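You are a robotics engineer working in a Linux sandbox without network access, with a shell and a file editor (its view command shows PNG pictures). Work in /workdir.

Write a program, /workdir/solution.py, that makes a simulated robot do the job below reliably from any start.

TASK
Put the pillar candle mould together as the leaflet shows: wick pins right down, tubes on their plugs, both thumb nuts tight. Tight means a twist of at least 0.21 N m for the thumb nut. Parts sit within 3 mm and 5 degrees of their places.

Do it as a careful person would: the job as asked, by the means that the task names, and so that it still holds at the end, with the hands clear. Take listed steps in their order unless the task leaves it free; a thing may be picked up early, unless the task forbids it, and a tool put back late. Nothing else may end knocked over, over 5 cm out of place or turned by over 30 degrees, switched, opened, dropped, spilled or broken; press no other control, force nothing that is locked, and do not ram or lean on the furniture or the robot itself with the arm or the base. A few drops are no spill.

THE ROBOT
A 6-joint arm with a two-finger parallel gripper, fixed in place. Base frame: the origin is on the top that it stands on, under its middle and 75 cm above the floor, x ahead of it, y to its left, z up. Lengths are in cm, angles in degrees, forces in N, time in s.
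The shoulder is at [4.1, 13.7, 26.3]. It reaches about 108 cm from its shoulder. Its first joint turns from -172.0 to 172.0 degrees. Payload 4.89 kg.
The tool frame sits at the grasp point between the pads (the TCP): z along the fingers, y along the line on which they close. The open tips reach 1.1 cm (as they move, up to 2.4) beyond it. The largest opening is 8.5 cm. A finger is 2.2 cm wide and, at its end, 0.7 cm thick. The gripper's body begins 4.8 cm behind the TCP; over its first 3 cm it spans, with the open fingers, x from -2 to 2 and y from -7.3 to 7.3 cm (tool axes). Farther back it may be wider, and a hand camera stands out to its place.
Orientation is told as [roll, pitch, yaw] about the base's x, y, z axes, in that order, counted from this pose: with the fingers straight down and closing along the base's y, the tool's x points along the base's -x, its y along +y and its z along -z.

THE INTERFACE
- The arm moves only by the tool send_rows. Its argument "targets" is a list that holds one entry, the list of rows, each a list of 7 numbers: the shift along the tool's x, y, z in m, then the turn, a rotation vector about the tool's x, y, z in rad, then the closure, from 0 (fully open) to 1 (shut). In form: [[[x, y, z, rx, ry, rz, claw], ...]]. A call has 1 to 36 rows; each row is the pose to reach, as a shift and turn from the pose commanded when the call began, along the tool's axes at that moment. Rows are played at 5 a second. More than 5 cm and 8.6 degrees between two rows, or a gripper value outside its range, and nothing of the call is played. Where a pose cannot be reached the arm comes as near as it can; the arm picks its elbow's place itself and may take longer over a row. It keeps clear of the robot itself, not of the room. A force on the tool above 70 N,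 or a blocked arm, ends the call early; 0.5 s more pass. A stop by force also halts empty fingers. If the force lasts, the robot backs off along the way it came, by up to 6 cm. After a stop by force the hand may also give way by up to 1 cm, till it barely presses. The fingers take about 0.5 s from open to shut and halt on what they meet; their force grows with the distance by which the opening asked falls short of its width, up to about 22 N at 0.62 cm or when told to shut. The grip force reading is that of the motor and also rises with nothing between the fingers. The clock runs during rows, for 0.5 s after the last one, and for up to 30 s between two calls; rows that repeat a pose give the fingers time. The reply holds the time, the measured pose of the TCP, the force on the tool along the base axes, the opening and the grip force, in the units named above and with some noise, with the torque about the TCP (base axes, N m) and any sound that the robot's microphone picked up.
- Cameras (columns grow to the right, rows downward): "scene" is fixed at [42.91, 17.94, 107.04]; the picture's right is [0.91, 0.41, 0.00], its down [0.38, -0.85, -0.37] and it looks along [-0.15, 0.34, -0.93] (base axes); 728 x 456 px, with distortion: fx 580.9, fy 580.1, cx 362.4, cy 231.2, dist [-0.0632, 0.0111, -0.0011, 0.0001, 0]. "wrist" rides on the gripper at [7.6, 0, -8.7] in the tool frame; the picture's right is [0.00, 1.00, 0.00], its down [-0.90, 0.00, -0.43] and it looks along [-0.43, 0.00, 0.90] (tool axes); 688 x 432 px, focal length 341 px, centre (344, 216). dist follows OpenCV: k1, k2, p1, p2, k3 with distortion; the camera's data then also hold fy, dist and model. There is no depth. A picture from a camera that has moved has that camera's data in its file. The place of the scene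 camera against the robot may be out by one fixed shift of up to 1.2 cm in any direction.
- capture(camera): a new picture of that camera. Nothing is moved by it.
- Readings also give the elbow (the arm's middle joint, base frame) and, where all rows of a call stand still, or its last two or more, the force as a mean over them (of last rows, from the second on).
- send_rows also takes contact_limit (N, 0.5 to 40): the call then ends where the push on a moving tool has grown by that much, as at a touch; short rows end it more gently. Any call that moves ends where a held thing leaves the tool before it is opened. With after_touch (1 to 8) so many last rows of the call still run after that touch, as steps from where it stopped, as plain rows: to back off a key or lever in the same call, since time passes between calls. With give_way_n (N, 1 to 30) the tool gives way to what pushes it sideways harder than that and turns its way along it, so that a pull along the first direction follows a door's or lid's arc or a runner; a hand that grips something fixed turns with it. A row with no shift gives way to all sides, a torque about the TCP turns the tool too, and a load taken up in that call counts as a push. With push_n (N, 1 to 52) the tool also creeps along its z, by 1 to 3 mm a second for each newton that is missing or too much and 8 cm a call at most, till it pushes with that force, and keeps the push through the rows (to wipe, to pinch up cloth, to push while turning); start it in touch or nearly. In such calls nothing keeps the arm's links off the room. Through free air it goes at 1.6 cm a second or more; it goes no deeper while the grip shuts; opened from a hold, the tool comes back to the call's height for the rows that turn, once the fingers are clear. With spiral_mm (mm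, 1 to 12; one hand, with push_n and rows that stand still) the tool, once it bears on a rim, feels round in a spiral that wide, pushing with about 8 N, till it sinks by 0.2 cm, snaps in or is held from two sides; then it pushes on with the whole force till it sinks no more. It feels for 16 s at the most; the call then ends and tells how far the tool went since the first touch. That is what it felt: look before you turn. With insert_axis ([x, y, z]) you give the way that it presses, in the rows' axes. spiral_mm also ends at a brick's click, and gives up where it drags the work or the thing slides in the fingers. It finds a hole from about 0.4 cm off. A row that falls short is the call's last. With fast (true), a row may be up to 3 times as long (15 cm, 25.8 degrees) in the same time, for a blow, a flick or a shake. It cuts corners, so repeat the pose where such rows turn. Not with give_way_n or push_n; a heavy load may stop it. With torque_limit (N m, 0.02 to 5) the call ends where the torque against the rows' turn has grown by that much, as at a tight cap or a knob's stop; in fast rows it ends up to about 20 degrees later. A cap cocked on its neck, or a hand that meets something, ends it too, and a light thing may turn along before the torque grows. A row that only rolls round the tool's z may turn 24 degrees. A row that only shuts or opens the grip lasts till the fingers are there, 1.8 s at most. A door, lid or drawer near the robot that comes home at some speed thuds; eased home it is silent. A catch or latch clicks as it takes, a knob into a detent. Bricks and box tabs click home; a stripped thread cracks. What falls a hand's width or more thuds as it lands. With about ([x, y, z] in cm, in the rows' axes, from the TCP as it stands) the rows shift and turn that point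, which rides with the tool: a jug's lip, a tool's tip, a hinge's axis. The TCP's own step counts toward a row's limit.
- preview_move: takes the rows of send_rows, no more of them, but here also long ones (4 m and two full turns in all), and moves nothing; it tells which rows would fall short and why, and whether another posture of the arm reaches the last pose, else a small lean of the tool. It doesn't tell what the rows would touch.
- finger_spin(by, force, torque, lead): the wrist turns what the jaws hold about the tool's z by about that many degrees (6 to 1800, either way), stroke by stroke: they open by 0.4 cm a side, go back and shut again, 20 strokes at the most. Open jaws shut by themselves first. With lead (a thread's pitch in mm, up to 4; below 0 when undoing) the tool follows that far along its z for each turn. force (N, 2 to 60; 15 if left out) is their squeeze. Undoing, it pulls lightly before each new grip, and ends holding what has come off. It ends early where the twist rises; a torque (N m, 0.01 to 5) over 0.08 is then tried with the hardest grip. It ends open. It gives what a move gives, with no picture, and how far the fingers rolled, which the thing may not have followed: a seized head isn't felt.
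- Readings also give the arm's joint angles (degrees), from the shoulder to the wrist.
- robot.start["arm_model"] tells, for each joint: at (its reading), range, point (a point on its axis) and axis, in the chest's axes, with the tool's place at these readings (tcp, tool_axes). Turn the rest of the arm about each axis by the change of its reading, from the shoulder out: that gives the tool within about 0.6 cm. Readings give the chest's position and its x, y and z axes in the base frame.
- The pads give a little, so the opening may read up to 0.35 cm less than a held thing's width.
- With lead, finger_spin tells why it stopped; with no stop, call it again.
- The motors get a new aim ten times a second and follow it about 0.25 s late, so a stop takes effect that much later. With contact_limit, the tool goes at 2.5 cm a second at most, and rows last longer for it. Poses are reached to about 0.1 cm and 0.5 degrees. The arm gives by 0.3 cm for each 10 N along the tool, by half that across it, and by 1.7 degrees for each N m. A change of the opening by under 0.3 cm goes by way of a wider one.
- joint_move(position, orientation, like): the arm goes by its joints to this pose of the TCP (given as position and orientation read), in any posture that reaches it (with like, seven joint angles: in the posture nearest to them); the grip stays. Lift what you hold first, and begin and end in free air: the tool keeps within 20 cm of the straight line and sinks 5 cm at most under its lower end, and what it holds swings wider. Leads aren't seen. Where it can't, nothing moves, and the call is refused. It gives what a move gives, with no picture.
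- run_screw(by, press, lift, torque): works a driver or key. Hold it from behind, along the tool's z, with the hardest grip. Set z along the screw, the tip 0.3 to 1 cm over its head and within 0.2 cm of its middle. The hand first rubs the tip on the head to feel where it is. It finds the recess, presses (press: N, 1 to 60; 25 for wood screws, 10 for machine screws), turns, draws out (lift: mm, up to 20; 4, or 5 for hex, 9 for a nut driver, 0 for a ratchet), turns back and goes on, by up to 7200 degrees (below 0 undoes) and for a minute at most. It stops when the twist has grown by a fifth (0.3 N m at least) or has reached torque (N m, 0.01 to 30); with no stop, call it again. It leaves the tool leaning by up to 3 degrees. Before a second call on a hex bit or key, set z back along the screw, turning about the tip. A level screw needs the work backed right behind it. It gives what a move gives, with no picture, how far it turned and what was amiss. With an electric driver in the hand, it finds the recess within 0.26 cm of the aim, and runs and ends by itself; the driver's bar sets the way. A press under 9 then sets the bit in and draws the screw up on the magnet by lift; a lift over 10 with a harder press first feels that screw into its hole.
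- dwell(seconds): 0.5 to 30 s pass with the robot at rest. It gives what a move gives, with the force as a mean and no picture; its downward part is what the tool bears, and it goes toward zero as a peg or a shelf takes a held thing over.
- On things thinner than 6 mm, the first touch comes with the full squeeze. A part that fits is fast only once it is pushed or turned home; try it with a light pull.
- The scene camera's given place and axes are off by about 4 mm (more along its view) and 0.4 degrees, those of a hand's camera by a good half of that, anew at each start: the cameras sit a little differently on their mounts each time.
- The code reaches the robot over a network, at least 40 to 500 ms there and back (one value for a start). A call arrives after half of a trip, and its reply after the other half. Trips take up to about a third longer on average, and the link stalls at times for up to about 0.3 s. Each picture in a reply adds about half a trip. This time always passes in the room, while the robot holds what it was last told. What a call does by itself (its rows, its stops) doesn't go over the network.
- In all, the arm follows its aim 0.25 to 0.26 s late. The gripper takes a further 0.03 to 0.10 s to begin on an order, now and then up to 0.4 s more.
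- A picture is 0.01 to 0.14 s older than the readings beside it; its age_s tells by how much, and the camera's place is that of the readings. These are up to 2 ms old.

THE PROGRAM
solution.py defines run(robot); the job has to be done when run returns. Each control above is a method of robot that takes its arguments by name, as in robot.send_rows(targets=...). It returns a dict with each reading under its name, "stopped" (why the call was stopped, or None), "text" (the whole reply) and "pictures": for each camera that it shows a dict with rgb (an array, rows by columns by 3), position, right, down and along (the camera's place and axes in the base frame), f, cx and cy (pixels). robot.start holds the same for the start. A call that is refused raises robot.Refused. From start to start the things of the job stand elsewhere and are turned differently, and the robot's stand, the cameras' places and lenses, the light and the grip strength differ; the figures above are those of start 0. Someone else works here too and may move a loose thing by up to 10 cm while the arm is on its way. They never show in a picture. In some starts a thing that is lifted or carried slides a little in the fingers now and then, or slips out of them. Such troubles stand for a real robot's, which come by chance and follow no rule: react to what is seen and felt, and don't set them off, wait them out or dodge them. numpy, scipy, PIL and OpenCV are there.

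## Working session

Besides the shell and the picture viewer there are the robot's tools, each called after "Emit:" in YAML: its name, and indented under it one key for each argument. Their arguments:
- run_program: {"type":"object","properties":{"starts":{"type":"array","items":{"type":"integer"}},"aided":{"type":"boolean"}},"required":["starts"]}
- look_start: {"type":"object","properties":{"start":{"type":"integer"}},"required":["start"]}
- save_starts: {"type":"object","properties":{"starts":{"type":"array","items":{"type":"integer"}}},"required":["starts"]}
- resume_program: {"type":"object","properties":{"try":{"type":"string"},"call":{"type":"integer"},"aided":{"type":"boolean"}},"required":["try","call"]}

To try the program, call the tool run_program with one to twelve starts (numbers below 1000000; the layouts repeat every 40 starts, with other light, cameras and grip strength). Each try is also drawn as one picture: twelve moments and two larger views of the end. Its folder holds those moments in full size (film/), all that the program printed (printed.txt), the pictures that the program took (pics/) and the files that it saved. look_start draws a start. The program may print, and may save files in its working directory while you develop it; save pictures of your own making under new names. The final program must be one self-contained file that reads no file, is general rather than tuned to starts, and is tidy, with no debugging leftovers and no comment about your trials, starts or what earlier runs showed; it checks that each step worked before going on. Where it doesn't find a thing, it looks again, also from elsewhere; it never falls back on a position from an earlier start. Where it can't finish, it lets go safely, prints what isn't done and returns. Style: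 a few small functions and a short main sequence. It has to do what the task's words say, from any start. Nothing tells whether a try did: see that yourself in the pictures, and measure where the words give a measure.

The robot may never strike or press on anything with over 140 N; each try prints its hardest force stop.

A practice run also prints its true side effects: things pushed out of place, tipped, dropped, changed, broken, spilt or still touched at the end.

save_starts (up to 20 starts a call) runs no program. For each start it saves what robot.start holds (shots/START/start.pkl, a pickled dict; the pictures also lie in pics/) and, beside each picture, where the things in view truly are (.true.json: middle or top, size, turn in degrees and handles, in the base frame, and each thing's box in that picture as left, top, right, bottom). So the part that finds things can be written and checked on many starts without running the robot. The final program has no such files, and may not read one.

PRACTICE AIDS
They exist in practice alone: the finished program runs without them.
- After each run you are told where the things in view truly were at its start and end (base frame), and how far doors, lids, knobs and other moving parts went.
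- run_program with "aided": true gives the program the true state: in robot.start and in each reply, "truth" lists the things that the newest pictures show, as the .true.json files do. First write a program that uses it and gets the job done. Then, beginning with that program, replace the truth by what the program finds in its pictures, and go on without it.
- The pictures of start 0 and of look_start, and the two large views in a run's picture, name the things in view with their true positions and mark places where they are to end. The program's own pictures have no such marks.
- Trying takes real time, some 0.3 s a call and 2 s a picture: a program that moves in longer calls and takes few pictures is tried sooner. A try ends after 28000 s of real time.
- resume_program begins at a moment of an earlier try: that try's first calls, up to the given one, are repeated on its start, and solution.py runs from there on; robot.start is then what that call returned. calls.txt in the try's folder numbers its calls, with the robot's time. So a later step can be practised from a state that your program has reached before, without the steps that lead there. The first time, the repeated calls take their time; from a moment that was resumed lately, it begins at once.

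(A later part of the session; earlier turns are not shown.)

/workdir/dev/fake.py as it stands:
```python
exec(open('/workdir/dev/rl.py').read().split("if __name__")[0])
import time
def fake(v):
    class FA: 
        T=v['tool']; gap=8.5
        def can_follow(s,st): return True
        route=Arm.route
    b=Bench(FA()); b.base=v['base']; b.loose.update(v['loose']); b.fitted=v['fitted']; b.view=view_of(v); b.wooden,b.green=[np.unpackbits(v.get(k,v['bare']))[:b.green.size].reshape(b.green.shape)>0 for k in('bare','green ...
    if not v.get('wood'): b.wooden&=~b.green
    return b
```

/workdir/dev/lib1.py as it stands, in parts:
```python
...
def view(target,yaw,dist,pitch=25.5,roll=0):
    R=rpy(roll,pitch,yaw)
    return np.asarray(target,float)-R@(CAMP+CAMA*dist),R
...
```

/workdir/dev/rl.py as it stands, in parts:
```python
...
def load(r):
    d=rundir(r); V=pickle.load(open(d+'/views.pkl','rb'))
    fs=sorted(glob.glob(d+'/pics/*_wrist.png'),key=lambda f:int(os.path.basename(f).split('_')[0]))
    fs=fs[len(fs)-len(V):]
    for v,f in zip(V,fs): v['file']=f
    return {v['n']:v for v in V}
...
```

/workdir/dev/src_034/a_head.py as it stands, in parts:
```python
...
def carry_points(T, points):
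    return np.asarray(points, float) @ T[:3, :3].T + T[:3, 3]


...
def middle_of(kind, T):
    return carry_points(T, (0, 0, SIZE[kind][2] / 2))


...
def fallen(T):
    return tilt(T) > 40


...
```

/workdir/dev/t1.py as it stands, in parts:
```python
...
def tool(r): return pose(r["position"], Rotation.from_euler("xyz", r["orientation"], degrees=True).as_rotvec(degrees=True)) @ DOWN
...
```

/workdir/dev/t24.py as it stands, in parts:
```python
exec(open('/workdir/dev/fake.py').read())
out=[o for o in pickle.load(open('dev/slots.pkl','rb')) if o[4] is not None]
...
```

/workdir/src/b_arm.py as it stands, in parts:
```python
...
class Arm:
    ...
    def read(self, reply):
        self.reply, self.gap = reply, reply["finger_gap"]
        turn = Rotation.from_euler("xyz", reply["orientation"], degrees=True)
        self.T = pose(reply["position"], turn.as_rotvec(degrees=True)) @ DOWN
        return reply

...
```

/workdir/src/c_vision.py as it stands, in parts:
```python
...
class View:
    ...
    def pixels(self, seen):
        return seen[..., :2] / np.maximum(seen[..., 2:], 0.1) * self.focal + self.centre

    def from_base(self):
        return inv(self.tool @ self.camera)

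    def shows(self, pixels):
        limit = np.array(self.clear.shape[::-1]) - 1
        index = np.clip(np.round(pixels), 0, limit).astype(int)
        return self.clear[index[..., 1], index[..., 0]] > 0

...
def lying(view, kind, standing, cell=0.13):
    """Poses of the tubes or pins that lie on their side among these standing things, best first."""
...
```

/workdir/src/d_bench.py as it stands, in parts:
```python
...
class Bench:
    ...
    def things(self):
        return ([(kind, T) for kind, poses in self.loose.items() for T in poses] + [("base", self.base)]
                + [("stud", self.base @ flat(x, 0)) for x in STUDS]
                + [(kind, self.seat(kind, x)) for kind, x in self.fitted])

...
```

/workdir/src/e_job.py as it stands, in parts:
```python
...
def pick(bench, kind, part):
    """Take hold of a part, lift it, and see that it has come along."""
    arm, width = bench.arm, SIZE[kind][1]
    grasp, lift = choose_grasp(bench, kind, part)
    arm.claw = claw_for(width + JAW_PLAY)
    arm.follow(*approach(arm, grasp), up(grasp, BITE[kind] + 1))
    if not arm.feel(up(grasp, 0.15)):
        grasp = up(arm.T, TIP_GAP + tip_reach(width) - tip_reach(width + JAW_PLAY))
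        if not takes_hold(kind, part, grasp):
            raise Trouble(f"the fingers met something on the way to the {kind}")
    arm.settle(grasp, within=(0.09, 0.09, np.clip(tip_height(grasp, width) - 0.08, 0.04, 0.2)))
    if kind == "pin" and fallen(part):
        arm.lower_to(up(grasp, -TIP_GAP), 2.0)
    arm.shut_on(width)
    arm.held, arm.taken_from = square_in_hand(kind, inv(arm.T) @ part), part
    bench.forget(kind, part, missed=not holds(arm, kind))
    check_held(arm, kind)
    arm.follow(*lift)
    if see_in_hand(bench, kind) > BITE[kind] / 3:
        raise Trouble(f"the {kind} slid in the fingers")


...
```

Emit:
run_program:
  starts: [61,51,41,42,44,45,48,49,50,52,53,54]
  aided: true

```text
start 61: the program ran to its end; ended at 905 s after 341 calls; force stops 0; side effects: none; picture: runs/037_start61/film.png
truly, at the start (base frame, cm): red sealing pad middle [2.3, 36.2, 1.9], turned 115.0 degrees; blue pouring plate middle [-14.9, 36.0, 1.3], turned -46.0 degrees; wick pin middle [42.6, 76.2, 6.1], turned 83.0 degrees; mould tube middle [43.8, 57.8, 3.8], turned 115.0 degrees; wick pin middle [37.6, 76.8, 6.1], turned 83.0 degrees; mould tube middle [30.6, 66.9, 3.8], turned 64.0 degrees; wick pin middle [32.7, 77.5, 6.1], turned 83.0 degrees; mould tube middle [21.0, 86.2, 3.8], turned -53.0 degrees; thumb nut middle [5.8, 55.5, 0.9], turned -8.0 degrees; thumb nut middle [18.6, 67.0, 0.9], turned 144.0 degrees; mould base middle [19.0, 51.2, 6.2], turned 45.0 degrees
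truly, at the end (base frame, cm): red sealing pad middle [19.0, 51.0, 2.9], turned 45.0 degrees; blue pouring plate middle [19.0, 51.2, 10.9], turned -135.0 degrees; wick pin middle [23.5, 55.6, 6.1], turned 90.0 degrees; mould tube middle [19.0, 51.1, 6.5], turned 130.0 degrees; wick pin middle [19.1, 51.2, 6.1], turned 91.0 degrees; mould tube middle [14.6, 46.7, 6.5], turned 64.0 degrees; wick pin middle [14.8, 46.7, 6.1], turned 165.0 degrees; mould tube middle [23.3, 55.4, 6.5], turned -38.0 degrees; thumb nut middle [11.8, 43.8, 11.6], turned -35.0 degrees; thumb nut middle [26.2, 58.2, 11.6], turned 87.0 degrees; mould base middle [19.0, 51.0, 6.2], turned 45.0 degrees; leaflet middle [-0.7, 70.7, 13.3], turned 44.0 degrees; plate rest middle [-1.9, 34.2, 0.6], turned 25.0 degrees
Trying again: the nut is not in the fingers.
The mould is together and both thumb nuts are tight.
!! TROUBLE in pick the nut is not in the fingers

start 51: the program ran to its end; ended at 1013 s after 386 calls; force stops 0; side effects: none; picture: runs/037_start51/film.png
truly, at the start (base frame, cm): red sealing pad middle [25.5, -25.5, 1.9], turned 5.0 degrees; wick pin middle [20.1, -74.1, 6.1], turned -86.0 degrees; mould tube middle [11.9, -68.1, 3.8], turned -48.0 degrees; wick pin middle [25.1, -73.8, 6.1], turned -86.0 degrees; mould tube middle [19.2, -63.5, 3.8], turned 14.0 degrees; wick pin middle [30.1, -73.4, 6.1], turned -86.0 degrees; mould tube middle [28.3, -62.7, 3.8], turned 42.0 degrees; thumb nut middle [35.1, -44.4, 0.9], turned -159.0 degrees; thumb nut middle [36.2, -56.1, 0.9], turned -99.0 degrees
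truly, at the end (base frame, cm): red sealing pad middle [22.9, -44.3, 2.9], turned -90.0 degrees; blue pouring plate middle [22.9, -44.4, 10.9], turned -90.0 degrees; wick pin middle [23.0, -44.1, 6.1], turned -91.0 degrees; mould tube middle [23.0, -50.6, 6.5], turned -33.0 degrees; wick pin middle [22.7, -38.3, 6.1], turned -30.0 degrees; mould tube middle [22.9, -44.3, 6.5], turned 45.0 degrees; wick pin middle [22.7, -50.3, 6.1], turned -90.0 degrees; mould tube middle [22.8, -38.1, 6.5], turned 43.0 degrees; thumb nut middle [22.8, -34.1, 11.6], turned 102.0 degrees; thumb nut middle [22.9, -54.5, 11.6], turned -159.0 degrees; mould base middle [22.9, -44.3, 6.2], turned -90.0 degrees; plate rest middle [25.1, -20.9, 0.6], turned -86.0 degrees; leaflet middle [50.3, -37.8, 13.3], turned -92.0 degrees; pin block middle [25.2, -73.7, 1.3], turned -86.0 degrees
Trying again: the nut is not in the fingers.
The mould is together and both thumb nuts are tight.
!! TROUBLE in pick the nut is not in the fingers

start 41: the program ran to its end; ended at 919 s after 349 calls; force stops 0; side effects: none; picture: runs/037_start41/film.png
truly, at the start (base frame, cm): red sealing pad middle [3.1, 36.3, 1.9], turned 157.0 degrees; blue pouring plate middle [-0.6, 27.5, 1.9], turned 157.0 degrees; wick pin middle [52.3, 65.5, 6.1], turned 32.0 degrees; mould tube middle [37.6, 48.7, 3.8], turned -101.0 degrees; wick pin middle [49.7, 69.8, 6.1], turned 32.0 degrees; mould tube middle [39.4, 63.6, 3.8], turned 22.0 degrees; wick pin middle [47.1, 74.0, 6.1], turned 32.0 degrees; mould tube middle [32.5, 75.8, 3.8], turned -41.0 degrees; thumb nut middle [14.5, 62.6, 0.9], turned 125.0 degrees; thumb nut middle [27.8, 70.3, 0.9], turned -121.0 degrees; mould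 base middle [19.0, 51.2, 6.2], turned 45.0 degrees
truly, at the end (base frame, cm): red sealing pad middle [19.0, 51.0, 2.9], turned -135.0 degrees; blue pouring plate middle [18.9, 51.1, 10.9], turned -135.0 degrees; wick pin middle [23.6, 55.3, 6.1], turned 45.0 degrees; mould tube middle [14.6, 46.7, 6.6], turned -101.0 degrees; wick pin middle [14.6, 46.9, 6.1], turned 105.0 degrees; mould tube middle [18.9, 51.1, 6.5], turned 37.0 degrees; wick pin middle [19.0, 51.0, 6.1], turned 30.0 degrees; mould tube middle [23.3, 55.5, 6.5], turned -27.0 degrees; thumb nut middle [11.7, 43.8, 11.7], turned 128.0 degrees; thumb nut middle [26.2, 58.2, 11.6], turned 168.0 degrees; mould base middle [19.0, 51.0, 6.2], turned 45.0 degrees; plate rest middle [1.3, 32.1, 0.6], turned 68.0 degrees; leaflet middle [-3.5, 68.4, 13.3], turned 41.0 degrees
The mould is together and both thumb nuts are tight.

start 42: the program ran to its end; ended at 1000 s after 364 calls; force stops 0; side effects: none; picture: runs/037_start42/film.png
truly, at the start (base frame, cm): red sealing pad middle [40.0, -27.1, 1.4], turned 107.0 degrees; blue pouring plate middle [32.4, -3.2, 1.7], turned -11.0 degrees; wick pin middle [34.6, -73.1, 6.1], turned -106.0 degrees; mould tube middle [20.1, -57.4, 3.8], turned -57.0 degrees; wick pin middle [39.4, -74.5, 6.1], turned -106.0 degrees; mould tube middle [21.0, -65.1, 3.8], turned -34.0 degrees; wick pin middle [44.2, -75.9, 6.1], turned -106.0 degrees; mould tube middle [31.1, -58.3, 3.8], turned -25.0 degrees; thumb nut middle [40.5, -48.1, 0.9], turned 150.0 degrees; thumb nut middle [39.7, -63.0, 0.9], turned 79.0 degrees; leaflet middle [58.2, -39.6, 13.3], turned -90.0 degrees; mould base middle [27.8, -39.6, 6.2], turned -90.0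 degrees; plate rest middle [29.2, -14.0, 0.6], turned -78.0 degrees
truly, at the end (base frame, cm): red sealing pad middle [27.8, -39.3, 2.9], turned 89.0 degrees; blue pouring plate middle [27.8, -39.3, 10.9], turned 89.0 degrees; wick pin middle [27.7, -33.3, 6.1], turned -30.0 degrees; mould tube middle [27.9, -39.3, 6.5], turned -59.0 degrees; wick pin middle [27.7, -39.1, 6.1], turned -106.0 degrees; mould tube middle [27.7, -45.6, 6.5], turned -18.0 degrees; wick pin middle [27.7, -45.8, 6.1], turned -120.0 degrees; mould tube middle [27.9, -33.2, 6.5], turned -26.0 degrees; thumb nut middle [27.9, -29.1, 11.6], turned 103.0 degrees; thumb nut middle [27.7, -49.5, 11.6], turned 19.0 degrees; mould base middle [27.8, -39.3, 6.2], turned -91.0 degrees; plate rest middle [29.2, -14.0, 0.6], turned -78.0 degrees; leaflet middle [58.2, -39.6, 13.3], turned -90.0 degrees
The mould is together and both thumb nuts are tight.

start 44: the program ran to its end; ended at 887 s after 320 calls; force stops 0; side effects: none; picture: runs/037_start44/film.png
truly, at the start (base frame, cm): red sealing pad middle [19.0, -25.3, 1.9], turned -6.0 degrees; blue pouring plate middle [29.0, -6.9, 0.7], turned -39.0 degrees; wick pin middle [10.4, -77.9, 6.1], turned -75.0 degrees; mould tube middle [7.8, -50.9, 3.8], turned -15.0 degrees; wick pin middle [15.2, -76.6, 6.1], turned -75.0 degrees; mould tube middle [27.9, -62.7, 3.8], turned 154.0 degrees; wick pin middle [20.0, -75.3, 6.1], turned -75.0 degrees; mould tube middle [32.4, -74.2, 3.8], turned -31.0 degrees; thumb nut middle [32.8, -41.8, 0.9], turned -86.0 degrees; thumb nut middle [35.5, -49.6, 0.9], turned -131.0 degrees; leaflet middle [53.0, -44.4, 13.3], turned -90.0 degrees; mould base middle [22.8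, -44.6, 6.2], turned -90.0 degrees; plate rest middle [19.5, -20.6, 0.6], turned -96.0 degrees
truly, at the end (base frame, cm): red sealing pad middle [22.8, -44.4, 2.9], turned -90.0 degrees; blue pouring plate middle [22.8, -44.5, 10.9], turned -90.0 degrees; wick pin middle [22.8, -50.3, 6.1], turned -75.0 degrees; mould tube middle [22.8, -38.1, 6.5], turned -15.0 degrees; wick pin middle [22.6, -44.6, 6.1], turned -76.0 degrees; mould tube middle [22.8, -44.3, 6.5], turned 124.0 degrees; wick pin middle [22.6, -38.0, 6.1], turned -151.0 degrees; mould tube middle [22.8, -50.5, 6.5], turned -46.0 degrees; thumb nut middle [22.8, -34.2, 11.6], turned -133.0 degrees; thumb nut middle [22.7, -54.6, 11.6], turned 172.0 degrees; mould base middle [22.8, -44.4, 6.2], turned -90.0 degrees; plate rest middle [19.5, -20.8, 0.6], turned -97.0 degrees; leaflet middle [53.0, -44.4, 13.3], turned -90.0 degrees
The mould is together and both thumb nuts are tight.

start 45: the program ran to its end; ended at 904 s after 337 calls; force stops 0; side effects: none; picture: runs/037_start45/film.png
truly, at the start (base frame, cm): red sealing pad middle [24.6, -27.7, 1.9], turned 8.0 degrees; blue pouring plate middle [29.0, -10.4, 1.4], turned 73.0 degrees; wick pin middle [27.0, -86.5, 6.1], turned -79.0 degrees; mould tube middle [12.1, -68.3, 3.8], turned 108.0 degrees; wick pin middle [31.9, -85.5, 6.1], turned -79.0 degrees; mould tube middle [20.0, -72.0, 3.8], turned 3.0 degrees; wick pin middle [36.8, -84.5, 6.1], turned -79.0 degrees; mould tube middle [31.1, -67.6, 3.8], turned 98.0 degrees; thumb nut middle [33.7, -43.3, 0.9], turned -158.0 degrees; thumb nut middle [38.4, -64.3, 0.9], turned 127.0 degrees; mould base middle [22.8, -49.6, 6.2], turned -90.0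 degrees
truly, at the end (base frame, cm): red sealing pad middle [22.7, -49.4, 2.9], turned -90.0 degrees; blue pouring plate middle [22.7, -49.5, 10.9], turned 90.0 degrees; wick pin middle [22.5, -49.4, 6.1], turned -75.0 degrees; mould tube middle [22.7, -49.4, 6.5], turned 93.0 degrees; wick pin middle [22.6, -43.4, 6.1], turned -31.0 degrees; mould tube middle [22.7, -55.5, 6.5], turned -13.0 degrees; wick pin middle [22.8, -55.8, 6.1], turned -75.0 degrees; mould tube middle [22.7, -43.2, 6.5], turned 98.0 degrees; thumb nut middle [22.8, -39.2, 11.6], turned 168.0 degrees; thumb nut middle [22.8, -59.6, 11.6], turned 66.0 degrees; mould base middle [22.8, -49.4, 6.2], turned -90.0 degrees; plate rest middle [24.0, -23.1, 0.6], turned -82.0 degrees; leaflet middle [53.2, -49.6, 13.3], turned -90.0 degrees
The mould is together and both thumb nuts are tight.

start 48: the program ran to its end; ended at 982 s after 390 calls; force stops 0; side effects: none; picture: runs/037_start48/film.png
truly, at the start (base frame, cm): red sealing pad middle [6.3, 36.1, 1.9], turned 129.0 degrees; blue pouring plate middle [-15.0, 32.0, 0.7], turned -16.0 degrees; wick pin middle [42.6, 80.4, 6.1], turned 61.0 degrees; mould tube middle [41.0, 61.7, 3.8], turned 146.0 degrees; wick pin middle [38.2, 82.8, 6.1], turned 61.0 degrees; mould tube middle [27.7, 67.2, 3.8], turned 44.0 degrees; wick pin middle [33.8, 85.2, 6.1], turned 61.0 degrees; mould tube middle [37.5, 68.7, 3.8], turned -86.0 degrees; thumb nut middle [14.1, 58.6, 0.9], turned 38.0 degrees; thumb nut middle [17.7, 64.6, 0.9], turned -138.0 degrees; mould base middle [19.0, 51.2, 6.2], turned 45.0 degrees
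truly, at the end (base frame, cm): red sealing pad middle [19.0, 51.1, 2.9], turned 45.0 degrees; blue pouring plate middle [19.0, 51.1, 10.9], turned 46.0 degrees; wick pin middle [23.4, 55.5, 6.1], turned 61.0 degrees; mould tube middle [19.0, 51.1, 6.5], turned 131.0 degrees; wick pin middle [14.8, 46.8, 6.1], turned 121.0 degrees; mould tube middle [14.7, 46.7, 6.5], turned 40.0 degrees; wick pin middle [18.8, 51.0, 6.1], turned 60.0 degrees; mould tube middle [23.4, 55.6, 6.5], turned -100.0 degrees; thumb nut middle [11.8, 43.8, 11.6], turned 0.0 degrees; thumb nut middle [26.2, 58.3, 11.6], turned 167.0 degrees; mould base middle [19.0, 51.1, 6.2], turned 45.0 degrees; plate rest middle [2.9, 33.3, 0.6], turned 39.0 degrees; leaflet middle [1.0, 73.7, 13.3], turned 50.0 degrees
Trying again: the pin slid in the fingers.
Trying again: the arm did not get there (stopped in row 8: the held thing left the tool; the commanded pose is now the measured one).
The mould is together and both thumb nuts are tight.
!! TROUBLE in pick the pin slid in the fingers
!! TROUBLE in insert the arm did not get there (stopped in row 8: the held thing left the tool; the commanded pose is now the measured one)

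start 49: the program ran to its end; ended at 947 s after 341 calls; force stops 0; side effects: none; picture: runs/037_start49/film.png
truly, at the start (base frame, cm): red sealing pad middle [35.3, -31.6, 1.5], turned -72.0 degrees; blue pouring plate middle [34.4, -9.7, 1.4], turned 13.0 degrees; wick pin middle [8.5, -75.7, 6.1], turned -125.0 degrees; mould tube middle [9.8, -66.3, 3.8], turned -125.0 degrees; wick pin middle [12.6, -78.6, 6.1], turned -125.0 degrees; mould tube middle [22.8, -65.3, 3.8], turned -29.0 degrees; wick pin middle [16.6, -81.5, 6.1], turned -125.0 degrees; mould tube middle [35.1, -71.4, 3.8], turned -158.0 degrees; thumb nut middle [35.3, -51.9, 0.9], turned 151.0 degrees; thumb nut middle [31.2, -57.5, 0.9], turned -110.0 degrees; mould base middle [22.8, -44.6, 6.2], turned -90.0 degrees; pin block middle [12.7, -78.7, 1.3], turned -125.0 degrees
truly, at the end (base frame, cm): red sealing pad middle [22.7, -44.4, 2.9], turned -90.0 degrees; blue pouring plate middle [22.8, -44.4, 10.9], turned 90.0 degrees; wick pin middle [22.6, -38.0, 6.1], turned 179.0 degrees; mould tube middle [22.7, -44.5, 6.5], turned -110.0 degrees; wick pin middle [22.7, -44.2, 6.1], turned -120.0 degrees; mould tube middle [22.7, -38.3, 6.6], turned -29.0 degrees; wick pin middle [22.5, -50.6, 6.1], turned -120.0 degrees; mould tube middle [22.7, -50.7, 6.5], turned -143.0 degrees; thumb nut middle [22.8, -34.2, 11.7], turned 152.0 degrees; thumb nut middle [22.7, -54.6, 11.6], turned 173.0 degrees; mould base middle [22.7, -44.4, 6.2], turned -90.0 degrees; plate rest middle [26.0, -17.8, 0.6], turned -91.0 degrees; leaflet middle [53.2, -44.6, 13.3], turned -90.0 degrees
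The mould is together and both thumb nuts are tight.

start 50: the program ran to its end; ended at 1039 s after 360 calls; force stops 0; side effects: none; picture: runs/037_start50/film.png
truly, at the start (base frame, cm): red sealing pad middle [20.2, -31.1, 1.6], turned 175.0 degrees; blue pouring plate middle [25.8, -10.4, 1.9], turned 25.0 degrees; wick pin middle [10.4, -79.6, 6.1], turned -98.0 degrees; mould tube middle [4.7, -71.4, 3.8], turned -5.0 degrees; wick pin middle [15.4, -80.3, 6.1], turned -98.0 degrees; mould tube middle [13.0, -63.4, 3.8], turned -89.0 degrees; wick pin middle [20.3, -81.0, 6.1], turned -98.0 degrees; mould tube middle [32.6, -68.3, 3.8], turned 11.0 degrees; thumb nut middle [37.4, -51.9, 0.9], turned 38.0 degrees; thumb nut middle [33.8, -58.6, 0.9], turned -170.0 degrees; leaflet middle [53.2, -49.6, 13.3], turned -90.0 degrees; mould base middle [22.8, -49.6, 6.2], turned -90.0 degrees; plate rest middle [20.7, -20.2, 0.6], turned -71.0 degrees
truly, at the end (base frame, cm): red sealing pad middle [22.7, -49.5, 2.9], turned 90.0 degrees; blue pouring plate middle [22.8, -49.4, 10.9], turned 90.0 degrees; wick pin middle [22.5, -55.7, 6.1], turned -105.0 degrees; mould tube middle [22.8, -55.6, 6.5], turned 69.0 degrees; wick pin middle [22.5, -49.4, 6.1], turned -105.0 degrees; mould tube middle [22.7, -43.2, 6.5], turned -88.0 degrees; wick pin middle [22.5, -43.0, 6.1], turned -150.0 degrees; mould tube middle [22.7, -49.4, 6.5], turned 26.0 degrees; thumb nut middle [22.8, -59.6, 11.6], turned -22.0 degrees; thumb nut middle [22.7, -39.2, 11.6], turned 158.0 degrees; mould base middle [22.7, -49.4, 6.2], turned -90.0 degrees; leaflet middle [53.2, -49.6, 13.3], turned -90.0 degrees; plate rest middle [20.7, -20.2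, 0.6], turned -71.0 degrees
Trying again: the tube is not in the fingers.
The mould is together and both thumb nuts are tight.
!! TROUBLE in pick the tube is not in the fingers

start 52: the program ran to its end; ended at 453 s after 218 calls; force stops 0; side effects: none; picture: runs/037_start52/film.png
truly, at the start (base frame, cm): red sealing pad middle [5.7, 34.5, 1.9], turned 139.0 degrees; blue pouring plate middle [-13.0, 25.2, 0.7], turned -1.0 degrees; wick pin middle [39.0, 80.8, 6.1], turned 31.0 degrees; mould tube middle [47.1, 52.4, 3.8], turned -48.0 degrees; wick pin middle [36.4, 85.1, 6.1], turned 31.0 degrees; mould tube middle [34.9, 74.6, 3.8], turned 77.0 degrees; wick pin middle [33.9, 89.4, 6.1], turned 31.0 degrees; mould tube middle [35.4, 62.6, 3.8], turned 22.0 degrees; thumb nut middle [12.6, 58.2, 0.9], turned -152.0 degrees; thumb nut middle [18.3, 66.1, 0.9], turned -1.0 degrees; leaflet middle [-2.5, 72.3, 13.3], turned 44.0 degrees; mould base middle [19.0, 51.2, 6.2], turned 45.0 degrees; pin block middle [36.3, 85.2, 1.3], turned 31.0 degrees; ivory pillar candle middle [16.1, 96.4, 3.4], turned 45.0 degrees
truly, at the end (base frame, cm): red sealing pad middle [18.9, 51.2, 2.9], turned -135.0 degrees; blue pouring plate middle [-13.0, 25.2, 0.7], turned -1.0 degrees; wick pin middle [14.8, 46.9, 6.1], turned 100.0 degrees; mould tube middle [47.1, 52.4, 3.8], turned -48.0 degrees; wick pin middle [23.1, 57.5, 3.6], turned 156.0 degrees; mould tube middle [34.9, 74.6, 3.8], turned 77.0 degrees; wick pin middle [19.1, 51.1, 6.1], turned 30.0 degrees; mould tube middle [35.4, 62.6, 3.8], turned 22.0 degrees; thumb nut middle [12.6, 58.2, 0.9], turned -152.0 degrees; thumb nut middle [18.3, 66.1, 0.9], turned -1.0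 degrees; mould base middle [19.0, 51.2, 6.2], turned 45.0 degrees; leaflet middle [-2.5, 72.3, 13.3], turned 44.0 degrees; plate rest middle [2.7, 31.1, 0.6], turned 48.0 degrees
Trying again: the arm did not get there (stopped in row 19: the held thing left the tool; the commanded pose is now the measured one).
Stopped: no pin was found. Parts not fitted: pin, tube, tube, tube, plate, nut, nut. The thumb nuts are not tight.
!! TROUBLE in insert the arm did not get there (stopped in row 19: the held thing left the tool; the commanded pose is now the measured one)

start 53: the program ran to its end; ended at 873 s after 315 calls; force stops 0; side effects: none; picture: runs/037_start53/film.png
truly, at the start (base frame, cm): red sealing pad middle [27.9, -25.5, 1.9], turned 2.0 degrees; blue pouring plate middle [27.6, -16.0, 1.9], turned 2.0 degrees; wick pin middle [20.9, -85.0, 6.1], turned -106.0 degrees; mould tube middle [5.5, -57.7, 3.8], turned 113.0 degrees; wick pin middle [25.7, -86.4, 6.1], turned -106.0 degrees; mould tube middle [28.8, -73.2, 3.8], turned -46.0 degrees; wick pin middle [30.6, -87.7, 6.1], turned -106.0 degrees; mould tube middle [45.7, -77.3, 3.8], turned -159.0 degrees; thumb nut middle [35.2, -51.7, 0.9], turned 26.0 degrees; thumb nut middle [35.1, -62.5, 0.9], turned -140.0 degrees; leaflet middle [52.3, -48.2, 13.3], turned -93.0 degrees; mould base middle [22.8, -49.6, 6.2], turned -90.0 degrees
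truly, at the end (base frame, cm): red sealing pad middle [22.8, -49.5, 2.9], turned -90.0 degrees; blue pouring plate middle [22.8, -49.5, 10.9], turned -90.0 degrees; wick pin middle [22.7, -43.1, 6.1], turned -168.0 degrees; mould tube middle [22.8, -43.4, 6.5], turned 98.0 degrees; wick pin middle [22.5, -49.5, 6.1], turned -104.0 degrees; mould tube middle [22.8, -49.5, 6.5], turned -61.0 degrees; wick pin middle [23.0, -55.6, 6.1], turned -105.0 degrees; mould tube middle [22.8, -55.7, 6.5], turned -173.0 degrees; thumb nut middle [22.7, -39.3, 11.6], turned 6.0 degrees; thumb nut middle [22.8, -59.7, 11.6], turned 160.0 degrees; mould base middle [22.8, -49.5, 6.2], turned -90.0 degrees; leaflet middle [52.3, -48.2, 13.3], turned -93.0 degrees; plate rest middle [27.7, -20.8, 0.6], turned -88.0 degrees
The mould is together and both thumb nuts are tight.

start 54: the program ran to its end; ended at 878 s after 329 calls; force stops 0; side effects: none; picture: runs/037_start54/film.png
truly, at the start (base frame, cm): red sealing pad middle [-0.8, 34.7, 1.9], turned 125.0 degrees; blue pouring plate middle [-15.8, 33.9, 1.4], turned -36.0 degrees; wick pin middle [42.7, 71.9, 6.1], turned 19.0 degrees; mould tube middle [42.9, 52.2, 3.8], turned 56.0 degrees; wick pin middle [41.0, 76.6, 6.1], turned 19.0 degrees; mould tube middle [30.0, 66.0, 3.8], turned -127.0 degrees; wick pin middle [39.4, 81.3, 6.1], turned 19.0 degrees; mould tube middle [25.2, 79.6, 3.8], turned 75.0 degrees; thumb nut middle [21.5, 66.4, 0.9], turned 168.0 degrees; thumb nut middle [8.2, 55.1, 0.9], turned 9.0 degrees; leaflet middle [-2.5, 72.7, 13.3], turned 45.0 degrees; mould base middle [19.0, 51.2, 6.2], turned 45.0 degrees; plate rest middle [-4.7, 32.0, 0.6], turned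 35.0 degrees
truly, at the end (base frame, cm): red sealing pad middle [19.0, 51.1, 2.9], turned 45.0 degrees; blue pouring plate middle [19.0, 51.1, 10.9], turned 44.0 degrees; wick pin middle [14.4, 46.9, 6.1], turned -30.0 degrees; mould tube middle [19.0, 51.1, 6.5], turned 70.0 degrees; wick pin middle [19.0, 51.1, 6.1], turned 24.0 degrees; mould tube middle [14.5, 46.7, 6.6], turned -128.0 degrees; wick pin middle [23.4, 55.4, 6.1], turned 14.0 degrees; mould tube middle [23.3, 55.5, 6.5], turned 90.0 degrees; thumb nut middle [26.2, 58.2, 11.6], turned 105.0 degrees; thumb nut middle [11.7, 43.9, 11.6], turned -4.0 degrees; mould base middle [19.0, 51.0, 6.2], turned 45.0 degrees; leaflet middle [-2.5, 72.7, 13.3], turned 45.0 degrees; plate rest middle [-4.6, 32.0, 0.6], turned 35.0 degrees
The mould is together and both thumb nuts are tight.
```

```bash
cd /workdir; ./sm 037 | cut -c1-900; n=$(grep -n "TROUBLE" runs/037_start52/log.txt | head -1 | cut -d: -f1); tail -n +$((n-4)) runs/037_start52/log.txt | grep -v "can_follow\|taken" | head -40 | cut -c1-200; python dev/rl.py 037_start52 3 0.75 $(tail -n +$n runs/037_start52/log.txt | grep "look<" | head -9 | awk '{print substr($1,2)}')
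```

```text
== 037_start41:  0.56 pad; -0.02 BAD pin #72 -0.06 pressed -0.06 -0.01 BAD pin #98 -0.07 pressed -0.07 0.01 BAD pin #124 -0.05 pressed -0.05 -0.00 tube; 0.05 tube; 0.07 tube; -0.01 plate; -0.09 nut; -0.03 BAD nut #279 0.02 pressed 0.02 s1000 s930 s1000 s930 s312T nut; s208T BAD nut #321 0.05 pressed 0.05 s0T nut; s0T BAD nut #342 0.03 pressed 0.03
== 037_start42:  0.60 pad; 0.02 BAD pin #70 -0.06 pressed -0.06 -0.01 BAD pin #98 -0.03 pressed -0.03 -0.01 BAD pin #128 -0.07 pressed -0.07 0.04 tube; -0.02 tube; 0.07 tube; 0.45 -0.01 plate; -0.06 BAD nut #272 0.01 pressed 0.01 -0.10 nut; s1000 s930 s1000 s930 s284T nut; s229T nut; s1T nut; s12T BAD nut #357 0.02 pressed 0.02
== 037_start44:  8.69 0.46 pad; -0.00 BAD pin #73 -0.05 pressed -0.05 -0.00 BAD pin #99 -0.05 pressed -0.05 0.01 BAD pin #124 -0.06 pressed -0.06 -0.05 tube; -0.01 tube; 0.00 tube; -0.02 plate; -0.02 nut; 0.05 nut; s1000 s930 s1000 s930 s247T nut; s273T nut; s35T nut; s12T nut;
== 037_start45:  0.65 pad; 0.01 BAD pin #66 -0.06 pressed -0.06 0.00 BAD pin #93 -0.05 pressed -0.05 0.00 BAD pin #120 -0.05 pressed -0.05 -0.01 tube; -0.04 tube; -0.04 tube; -0.04 plate; -0.05 BAD nut #249 0.02 pressed 0.02 -0.04 nut; s1000 s930 s1000 s930 s268T nut; s180it turns too hard, or the strokes slip, at about 0.27 N m s1T BAD nut #315 0.02 pressed 0.02 s1T nut; s22T nut;
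== 037_start48:  0.62 pad; inhand pin [ -0.04 0. -11.45][0. 0.1 0. ] d2.65 #58 !! TROUBLE in pick the pin slid in the fingers 0.43 -0.42 BAD pin #95 -0.07 pressed -0.07 -0.03 BAD pin #122 -0.07 pressed -0.07 0.01 BAD pin #151 -0.04 pressed -0.04 0.03 tube; 0.04 tube; -0.01 tube; !! TROUBLE in insert the arm did not get there (stopped in row 8: the held thing left the tool) -0.05 plate; -0.02 BAD nut #298 0.02 pressed 0.02 -0.02 nut; s1000 s930 s1000 s930 s222T nut; s201T nut; s0T nut; s16T nut;
== 037_start49:  0.55 pad; -0.56 BAD pin #73 -0.05 pressed -0.05 -0.02 BAD pin #99 -0.05 pressed -0.05 0.00 BAD pin #126 -0.02 pressed -0.02 0.06 tube; 0.06 tube; 0.04 tube; -0.03 plate; -0.10 nut; 0.06 nut; s1000 s930 s1000 s930 s284T nut; s248T nut; s1T nut; s11T nut;
== 037_start50:  0.51 pad; -0.35 BAD pin #72 -0.04 pressed -0.04 -2.76 BAD pin #114 -0.03 pressed -0.03 -0.02 BAD pin #140 -0.04 pressed -0.04 0.06 tube; 0.05 tube; !! TROUBLE in pick the tube is not in the fingers 0.04 tube; 0.07 plate; 0.10 nut; 0.01 nut; s1000 s930 s1000 s930 s284T nut; s218T nut; s104T nut; s46T nut;
== 037_start51:  8.64 0.56 pad; -0.02 BAD pin #75 -0.06 pressed -0.06 -0.26 BAD pin #102 -0.04 pressed -0.04 0.01 BAD pin #130 -0.05 pressed -0.05 -0.02 tube; -0.01 tube; 0.00 tube; -0.09 plate; !! TROUBLE in pick the nut is not in the fingers -0.18 BAD nut #283 0.02 pressed 0.02 0.69 -0.19 nut; s1000 s930 s1000 s930 s232T nut; s283T BAD nut #358 0.03 pressed 0.03 s1T nut; s1T nut;
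== 037_start52: SLID pad [ 0.04 -0.06 -0.34] t1 #33 follow 0.36 pad; -0.05 BAD pin #71 -0.05 pressed -0.05 !! TROUBLE in insert the arm did not get there (stopped in row 19: the held thing left the tool) BAD pin #102 -1.27 pressed -1.27 0.04 BAD pin #130 -0.04 pressed -0.04
== 037_start53: SLID pad [-0.09 -0.03 -0.2 ] t4 #32 follow 0.51 pad; -0.01 BAD pin #65 -0.07 pressed -0.07 -0.01 BAD pin #93 -0.05 pressed -0.05 0.01 BAD pin #121 -0.06 pressed -0.06 0.00 tube; -0.01 tube; -0.00 tube; 0.20 plate; 0.25 nut; -0.11 nut; s1000 s930 s1000 s930 s280T nut; s199T nut; s0T nut; s2T nut;
== 037_start54:  0.54 pad; -0.02 BAD pin #68 -0.04 pressed -0.04 -0.04 BAD pin #94 -0.03 pressed -0.03 0.00 BAD pin #123 -0.06 pressed -0.06 0.02 tube; 0.07 tube; -0.00 tube; 0.03 plate; -0.01 nut; -0.02 nut; s980 s950 s1000 s930 s274T nut; s216T nut; s9T nut; s29T nut;
== 037_start61:  0.57 pad; 0.01 BAD pin #66 -0.03 pressed -0.03 -0.22 BAD pin #95 -0.06 pressed -0.06 0.00 BAD pin #121 -0.07 pressed -0.07 0.07 tube; -0.00 tube; 0.07 tube; 0.04 plate; !! TROUBLE in pick the nut is not in the fingers -0.01 nut; 0.09 nut; s980 s950 s1000 s930 s274T nut; s215T nut; s29T nut; s11T nut;
* picked pin [-1.05  0.   -8.8 ][0.  7.1 0. ] #86
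  #88 follow<insert<fit_part 193.5 [19.02, 51.38, 26.71] [-0.6, -7.0, 149.6] F [-0.9, -0.4, 0.4] Tq [0.01, 0.0, -0.01] gap 0.0 mF[-0.8, -1.54, -0.33] heard: thud stopped in row 19: the held thing left
    TRUE pin [23.1, 57.4, 3.6] y 156.0 t 77 [2.1, 5.1]
!! TROUBLE in insert the arm did not get there (stopped in row 19: the held thing left the tool; the commanded pose is now the measured one)
  #89 set_gap<let_go<recover 195.2 [19.03, 51.38, 26.71] [-0.6, -7.0, 149.6] F [0.1, -0.4, -0.4] Tq [0.01, -0.02, -0.01] gap 1.22 mF[0.04, 0.09, 0.16]
  #90 follow<let_go<recover 196.7 [19.03, 51.38, 26.71] [-0.6, -7.0, 149.6] F [0.0, 0.3, -0.4] Tq [0.0, 0.02, 0.01] gap 1.22 mF[-0.11, 0.15, -0.26]
  #92 follow<travel<aim_at 200.8 [28.62, 67.59, 23.11] [-0.2, 15.0, 139.8] F [0.1, 0.6, 0.1] Tq [0.01, -0.02, -0.02] gap 8.51 mF[-0.3, 0.1, -0.07]
   saw block(36.42 85.29 -0.00 y121.3 t0.0) tube(34.99 74.65 0.00 y-0.0 t0.0) tube(35.42 62.66 0.00 y-0.0 t0.0) nut(18.26 66.13 -0.00 y-0.0 t0.0) nut(12.59 58.18 -0.00 y0.0 t0.0) pin(33.82 89.56 0.60 
  #95 follow<travel<aim_at 206.3 [37.44, 85.54, 23.02] [0.0, 14.8, -159.9] F [-0.1, 0.0, -0.7] Tq [0.0, 0.0, -0.02] gap 8.51 mF[0.13, 0.03, -0.03]
   saw block(36.38 85.23 -0.00 y121.2 t0.0) tube(34.93 74.61 0.00 y-0.0 t0.0) tube(35.37 62.60 0.00 y-0.0 t0.0) nut(18.20 66.04 -0.00 y-0.0 t0.0) pin(33.80 89.51 0.60 y121.2 t0.0)
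  #98 follow<travel<aim_at 211.5 [18.75, 51.22, 19.58] [0.1, 15.3, 175.0] F [0.0, 0.4, -0.1] Tq [-0.03, -0.01, 0.01] gap 8.51 mF[-0.37, -0.36, -0.18]
   insp base [-0.01  0.03  0.  ][0.   0.   0.02] m0.98
  #101 follow<travel<aim_at 214.0 [19.04, 51.3, 19.43] [0.1, 14.8, 175.0] F [-0.4, 0.4, -0.2] Tq [-0.01, -0.03, -0.02] gap 8.51 mF[-0.08, -0.07, 0.28]
   insp base [0.   0.01 0.  ][ 0.    0.   -0.01] m0.99
* BAD pin #102
  #103 follow<travel<press_home 218.9 [19.11, 51.11, 16.97] [-0.1, 0.4, -135.3] F [0.2, 0.3, -0.5] Tq [-0.01, 0.0, 0.02] gap 0.01 mF[0.22, 0.01, -0.24]
  #104 feel<press_home<height_error 221.1 [18.91, 51.3, 14.46] [-0.1, -0.3, -135.3] F [0.2, 0.5, 1.4] Tq [-0.01, 0.03, -0.06] gap 0.01
  #105 lower_to<press_home<height_error 223.0 [18.92, 51.24, 13.58] [-0.1, -0.3, -135.3] F [0.1, 0.4, 0.4] Tq [-0.01, 0.02, -0.02] gap 0.01 mF[0.1, 0.02, 0.16]
  #106 lower_to<press_home<height_error 224.3 [18.92, 51.23, 13.18] [-0.1, -0.3, -135.3] F [-0.6, 0.6, -1.6] Tq [0.03, 0.02, 0.0] gap 0.01 mF[-0.16, -0.1, 0.0]
  #107 lower_to<press_home<height_error 225.6 [18.92, 51.27, 12.74] [-0.1, -0.3, -135.3] F [0.3, -0.6, 1.2] Tq [-0.02, 0.01, 0.03] gap 0.01 mF[-0.04, 0.2, 0.25]
* left -1.27
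  #108 follow<press_home<height_error 227.1 [18.89, 51.27, 16.95] [0.3, 0.0, -134.8] F [-0.6, -0.2, -0.3] Tq [-0.01, -0.02, -0.03] gap 0.01 mF[-0.18, -0.24, 0.64]
* pressed -1.27
   grasp pin (33.80 89.51 0.60 y121.2 t0.0) held [ 1.98  0.   -8.56][  0. -14.   0.] room 1.8 clear 4.25 wrist 14.8
  #110 follow<locate<fetch 232.8 [33.8, 89.32, 16.98] [-0.2, 13.8, -134.1] F [-0.2, 0.6, 0.3] Tq [-0.01, -0.01, -0.01] gap 8.52 mF[0.23, 0.24, -0.07]
   saw block(36.37 85.24 0.00 y121.2 t0.0) pin(33.79 89.52 0.60 y121.2 t0.0)
   grasp pin (33.79 89.52 0.60 y121.2 t0.0) held [ 1.98  0.   -8.56][  0. -14.   0.] room 1.8 clear 4.25 wrist 14.8
  #113 follow<pick<fetch 235.7 [33.78, 89.47, 15.01] [0.0, 14.3, -133.6] F [0.3, -0.6, -0.4] Tq [0.0, -0.02, 0.0] gap 1.57 mF[0.06, 0.07, -0.28]
  #114 feel<pick<fetch 239.0 [33.57, 89.41, 9.55] [0.2, 14.1, -133.9] F [0.1, -0.3, -0.1] Tq [-0.01, -0.03, -0.02] gap 1.57
  #115 settle<pick<fetch 240.1 [33.68, 89.43, 9.33] [0.2, 14.1, -133.9] F [0.8, 0.5, 0.2] Tq [-0.02, 0.01, 0.01] gap 1.57
  #116 shut_on<pick<fetch 242.0 [33.68, 89.43, 9.32] [0.2, 14.1, -133.9] F [0.4, 0.4, 0.3] Tq [0.03, 0.0, -0.02] gap 0.4 mF[-0.15, 0.0, -0.06]
    TRUE pin [33.9, 89.6, 6.1] y 31.0 t 1 [0.6, 11.6]
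  #117 follow<pick<fetch 243.5 [33.59, 89.44, 12.36] [-0.2, 13.8, -134.0] F [-0.3, 0.4, 0.4] Tq [0.01, 0.01, 0.01] gap 0.4 mF[0.04, 0.33, 0.24]
    TRUE pin [33.8, 89.6, 9.1] y 31.0 t 2 [3.6, 14.6]
    TRUE block [36.4, 85.3, 1.3] y 31.0 t 0 [0.0, 2.6]
   inhand pin [ 1.99  0.   -8.49][  0.  -14.1   0. ] d0.00 #118
* picked pin [ 1.99  0.   -8.49][  0.  -14.1   0. ] #118
  #120 follow<insert<fit_part 249.3 [18.82, 50.91, 26.88] [0.3, 14.0, -134.8] F [-0.3, -0.4, 0.3] Tq [-0.01, 0.02, -0.01] gap 0.4 mF[0.13, -0.03, -0.28]
    TRUE pin [19.0, 51.1, 23.6] y 30.0 t 1 [18.1, 29.1]
   inhand pin [ 1.99  0.   -8.49][  0.  -14.1   0. ] d0.00 #121
```

View /workdir/v.png

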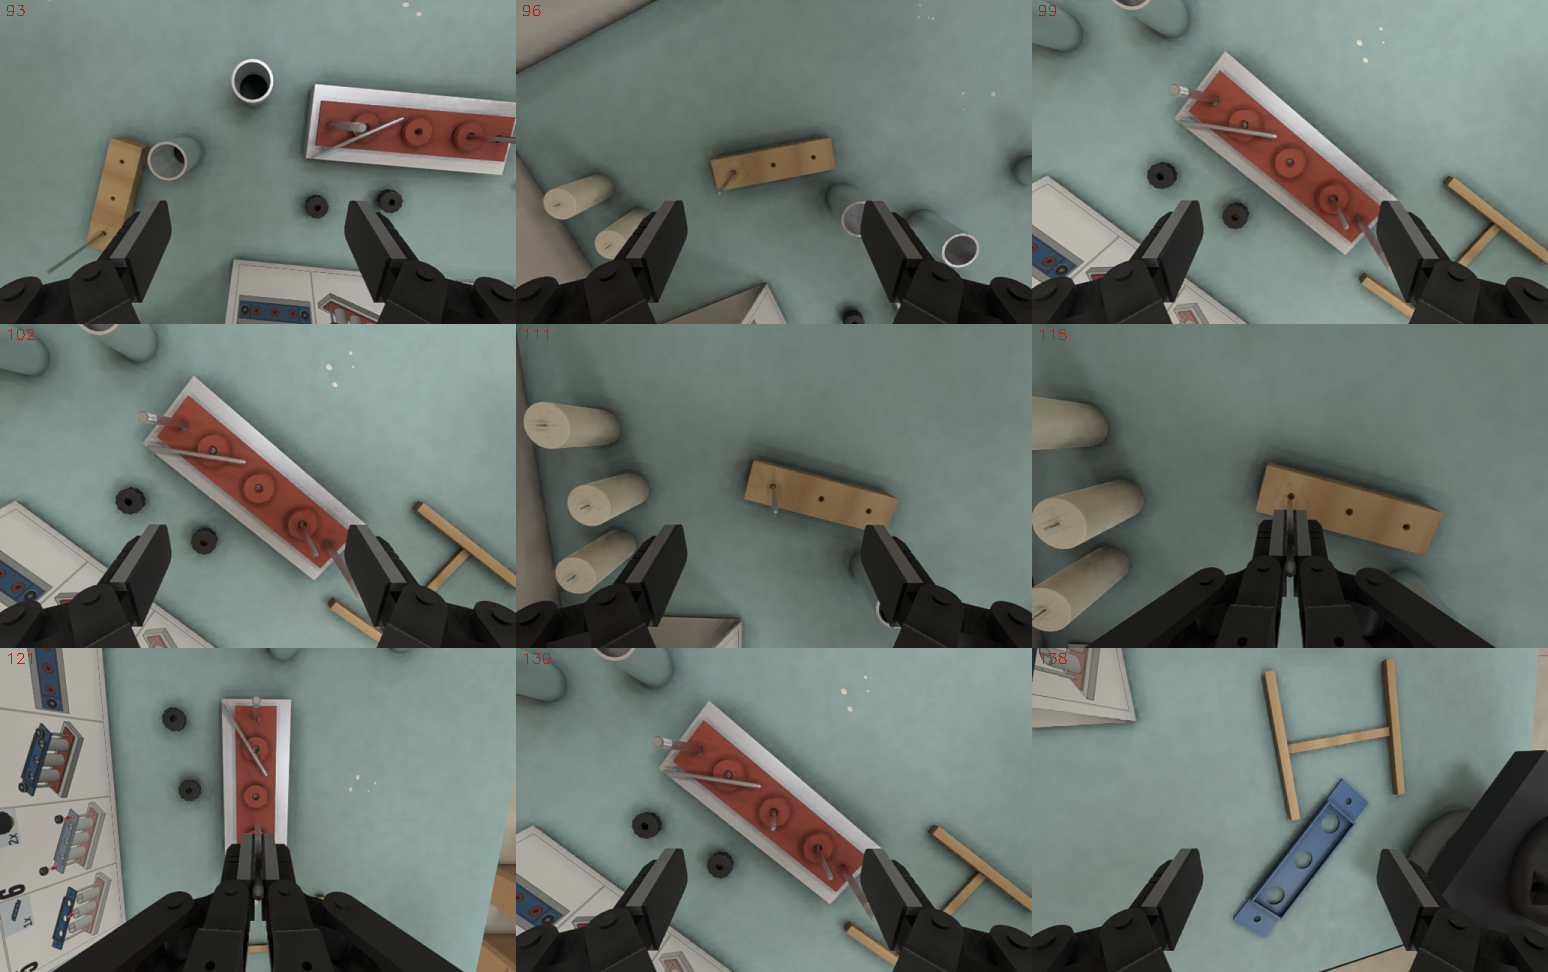

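```bash
cd /workdir && cat > dev/t25.py <<'E'
exec(open('/workdir/dev/fake.py').read())
from multiprocessing import Pool
cv2.setNumThreads(1)
if not os.path.exists('dev/lyviews.pkl'):
    pos,neg=[],[]
    for d in sorted(glob.glob('runs/02[6-9]_*')+glob.glob('runs/03[0-7]_*')):
        r=os.path.basename(d)
        try: V=load(r)
        except Exception as e: continue
        for n,v in V.items():
            if v['by']=='see_in_hand' or not 1<=len(v['fitted'])<=3 or v['gap']<8: continue
            tr=[t for t in v['truth'] if t['name']=='pin' and 40<t['tilt']<140]
            (pos if tr else neg).append((r,n,v,tr))
    pickle.dump(pos+neg[::3],open('dev/lyviews.pkl','wb'))
S=pickle.load(open('dev/lyviews.pkl','rb'))
def one(s):
    r,n,v,tr=s; b=fake(v); view=b.view
    st=[(k,T) for k,T in b.things() if not fallen(T)]
    found=lying(view,'pin',st)
    px=lambda p:view.pixels(carry_points(view.from_base(),p))
    eye=(view.tool@view.camera)[:3,3]
    res=[];used=set()
    for t in tr:
        c=np.array(t['centre']); g=eye+(c-eye)*(0.2-eye[2])/(c-eye)[2]
        if not view.shows(px(c)): continue
        d=[norm(middle_of('pin',T)-g) for T in found]
        ok=d and min(d)<4
        if ok: used.add(int(np.argmin(d)))
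        res.append(('TP' if ok else 'FN',r,n,c[2],round(min(d),1) if ok else round(norm(c-eye))))
    for i,T in enumerate(found):
        if i not in used and all(norm(middle_of('pin',T)-t['centre'])>7 for t in tr): res.append(('FP',r,n,0,px(middle_of('pin',T)).round().tolist()))
    return res
R=sum(Pool(2).map(one,S),[])
from collections import Counter
print(len(S),Counter((x[0],x[3]>0.5) for x in R))
print('FN',[(x[1][1:].replace('_start','s'),x[2],float(x[3]),x[4]) for x in R if x[0]=='FN'])
print('FP',[(x[1][1:].replace('_start','s'),x[2],x[4]) for x in R if x[0]=='FP'])
print('off',[(x[1][1:].replace('_start','s'),x[2],float(x[4])) for x in R if x[0]=='TP' and (x[4]>1.5 or '52' in x[1])])
E
time python dev/t25.py; sed -n '/#98 /,/#113 /p' runs/037_start50/log.txt | cut -c1-170
```

```text
1354 Counter({('TP', np.True_): 447, ('TP', np.False_): 131, ('FN', np.True_): 15, ('FN', np.False_): 4})
FN [('28s20', 205, 0.2, 37), ('28s7', 168, 0.2, 29), ('28s7', 171, 0.2, 32), ('34s7', 93, 0.2, 38), ('37s52', 93, 3.6, 32), ('37s52', 99, 3.6, 27), ('37s52', 102, 3.6, 27), ('37s52', 130, 3.6, 27), ('37s52', 144, 3.6, 30), ('37s52', 153, 3.6, 38), ('37s52', 162, 3.6, 30), ('37s52', 168, 3.6, 49), ('37s52', 171, 3.6, 38), ('37s52', 174, 3.6, 50), ('37s52', 180, 3.6, 49), ('37s52', 183, 3.6, 51), ('37s52', 189, 3.6, 40), ('37s52', 198, 3.6, 25), ('37s52', 216, 3.6, 25)]
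FP []
off [('26s7', 334, 1.8), ('26s7', 393, 2.2), ('26s7', 423, 2.1), ('26s7', 512, 1.7), ('26s7', 596, 2.7), ('26s7', 655, 2.1), ('26s7', 834, 1.8), ('26s7', 865, 1.9), ('26s7', 924, 1.8), ('26s7', 954, 2.9), ('26s7', 1043, 2.9), ('26s7', 1102, 1.8), ('26s7', 1317, 2.2), ('26s7', 1465, 2.2), ('26s7', 1495, 2.1), ('26s7', 1554, 1.9), ('26s7', 1942, 2.2), ('26s7', 2036, 2.7), ('26s7', 2126, 2.1), ('26s7', 2215, 2.7), ('26s7', 2304, 2.9), ('26s7', 2483, 1.9), ('26s7', 2572, 2.8), ('26s7', 2803, 2.1), ('26s7', 2834, 2.7), ('26s7', 2893, 1.9), ('26s7', 3011, 2.9), ('26s7', 3185, 2.3), ('26s7', 3269, 3.6), ('26s7', 3326, 2.1), ('28s20', 131, 2.8), ('28s20', 152, 1.7), ('34s7', 66, 2.1), ('34s7', 69, 3.2), ('34s7', 72, 1.8), ('34s7', 121, 2.8), ('34s7', 129, 2.2), ('34s7', 132, 2.5), ('35s61', 64, 1.9), ('35s61', 132, 2.4), ('35s61', 183, 3.0)]
  #98 lower_to<insert<fit_part 245.6 [22.85, -49.59, 8.28] [0.0, 0.1, -45.0] F [0.7, 0.1, 2.6] Tq [0.01, 0.0, 0.02] gap 0.39 mF[-0.27, -0.03, 2.19]
  #99 lower_to<insert<fit_part 247.0 [22.86, -49.58, 8.15] [0.0, 0.1, -45.0] F [-0.1, 0.6, 2.8] Tq [0.02, 0.01, -0.04] gap 0.39 mF[-0.07, -0.2, 2.21]
  #100 lower_to<insert<fit_part 248.4 [22.85, -49.58, 7.97] [0.0, 0.1, -45.0] F [-0.2, -0.3, 2.3] Tq [0.03, -0.01, -0.01] gap 0.39 mF[-0.06, -0.18, 2.06]
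  #101 lower_to<insert<fit_part 249.7 [22.87, -49.58, 7.79] [0.0, 0.1, -45.0] F [-0.3, -0.5, 0.8] Tq [0.03, 0.03, -0.02] gap 0.39 mF[0.28, 0.18, 1.42]
  #102 lower_to<insert<fit_part 251.1 [22.87, -49.58, 7.64] [0.0, 0.1, -45.0] F [0.2, 0.1, 2.1] Tq [0.01, 0.04, -0.02] gap 0.39 mF[-0.13, -0.17, 2.01]
  #103 lower_to<insert<fit_part 252.5 [22.86, -49.61, 7.5] [0.0, 0.1, -45.0] F [0.3, -0.5, 1.6] Tq [0.02, -0.01, -0.02] gap 0.39 mF[-0.3, -0.03, 1.93]
  #104 lower_to<insert<fit_part 253.8 [22.86, -49.62, 7.31] [0.0, 0.1, -45.0] F [0.5, -0.1, 1.0] Tq [-0.01, 0.03, -0.01] gap 0.39 mF[-0.12, -0.29, 2.01]
  #105 lower_to<insert<fit_part 255.2 [22.86, -49.58, 7.2] [0.0, 0.1, -45.0] F [0.3, 1.0, 2.4] Tq [0.01, 0.02, -0.04] gap 0.39 mF[0.08, 0.07, 2.19]
  #106 lower_to<insert<fit_part 256.6 [22.86, -49.6, 7.03] [0.0, 0.1, -45.0] F [0.7, -0.3, 0.7] Tq [0.01, -0.01, 0.02] gap 0.39 mF[0.04, 0.13, 1.91]
  #107 lower_to<insert<fit_part 257.9 [22.86, -49.59, 6.87] [0.0, 0.1, -45.0] F [0.3, -0.7, 2.0] Tq [0.01, 0.02, -0.02] gap 0.39 mF[0.17, 0.01, 2.05]
    TRUE pin [22.6, -43.2, 6.1] y -150.0 t 3 [0.6, 11.6]
  #108 lower_to<insert<fit_part 259.3 [22.87, -49.61, 6.77] [0.0, 0.1, -45.0] F [-0.7, 0.5, 3.2] Tq [0.01, -0.01, -0.03] gap 0.39 mF[0.04, -0.22, 2.19]
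  #109 lower_to<insert<fit_part 260.6 [22.87, -49.62, 6.77] [0.0, 0.1, -45.0] F [-0.3, -0.3, 2.4] Tq [0.04, -0.03, -0.01] gap 0.39 mF[-0.36, 0.18, 3.88]
    TRUE pin [22.8, -49.6, 6.1] y -105.0 t 1 [0.6, 11.6]
* left -2.76
  #110 set_gap<let_go<insert 262.4 [22.88, -49.63, 6.77] [0.0, 0.1, -45.0] F [1.0, 0.1, 3.0] Tq [0.01, 0.03, -0.02] gap 1.61 mF[0.17, 0.18, 3.33]
  #111 follow<let_go<insert 264.4 [22.83, -49.63, 16.91] [0.0, 0.1, -45.0] F [0.6, -0.5, -0.4] Tq [0.0, -0.01, 0.01] gap 1.61 mF[-0.2, 0.62, 0.32]
    TRUE pin [22.6, -49.5, 6.1] y -105.0 t 2 [0.6, 11.6]
  #112 can_follow<best_option<aim_at every row is in reach
  #113 follow<travel<aim_at 267.6 [22.79, -49.56, 19.4] [0.1, 15.2, -40.2] F [0.4, 0.1, 0.3] Tq [-0.01, 0.0, -0.01] gap 8.51 mF[-0.11, 0.19, 0.12]
real	6m8.500s
user	11m43.016s
sys	0m7.788s
```

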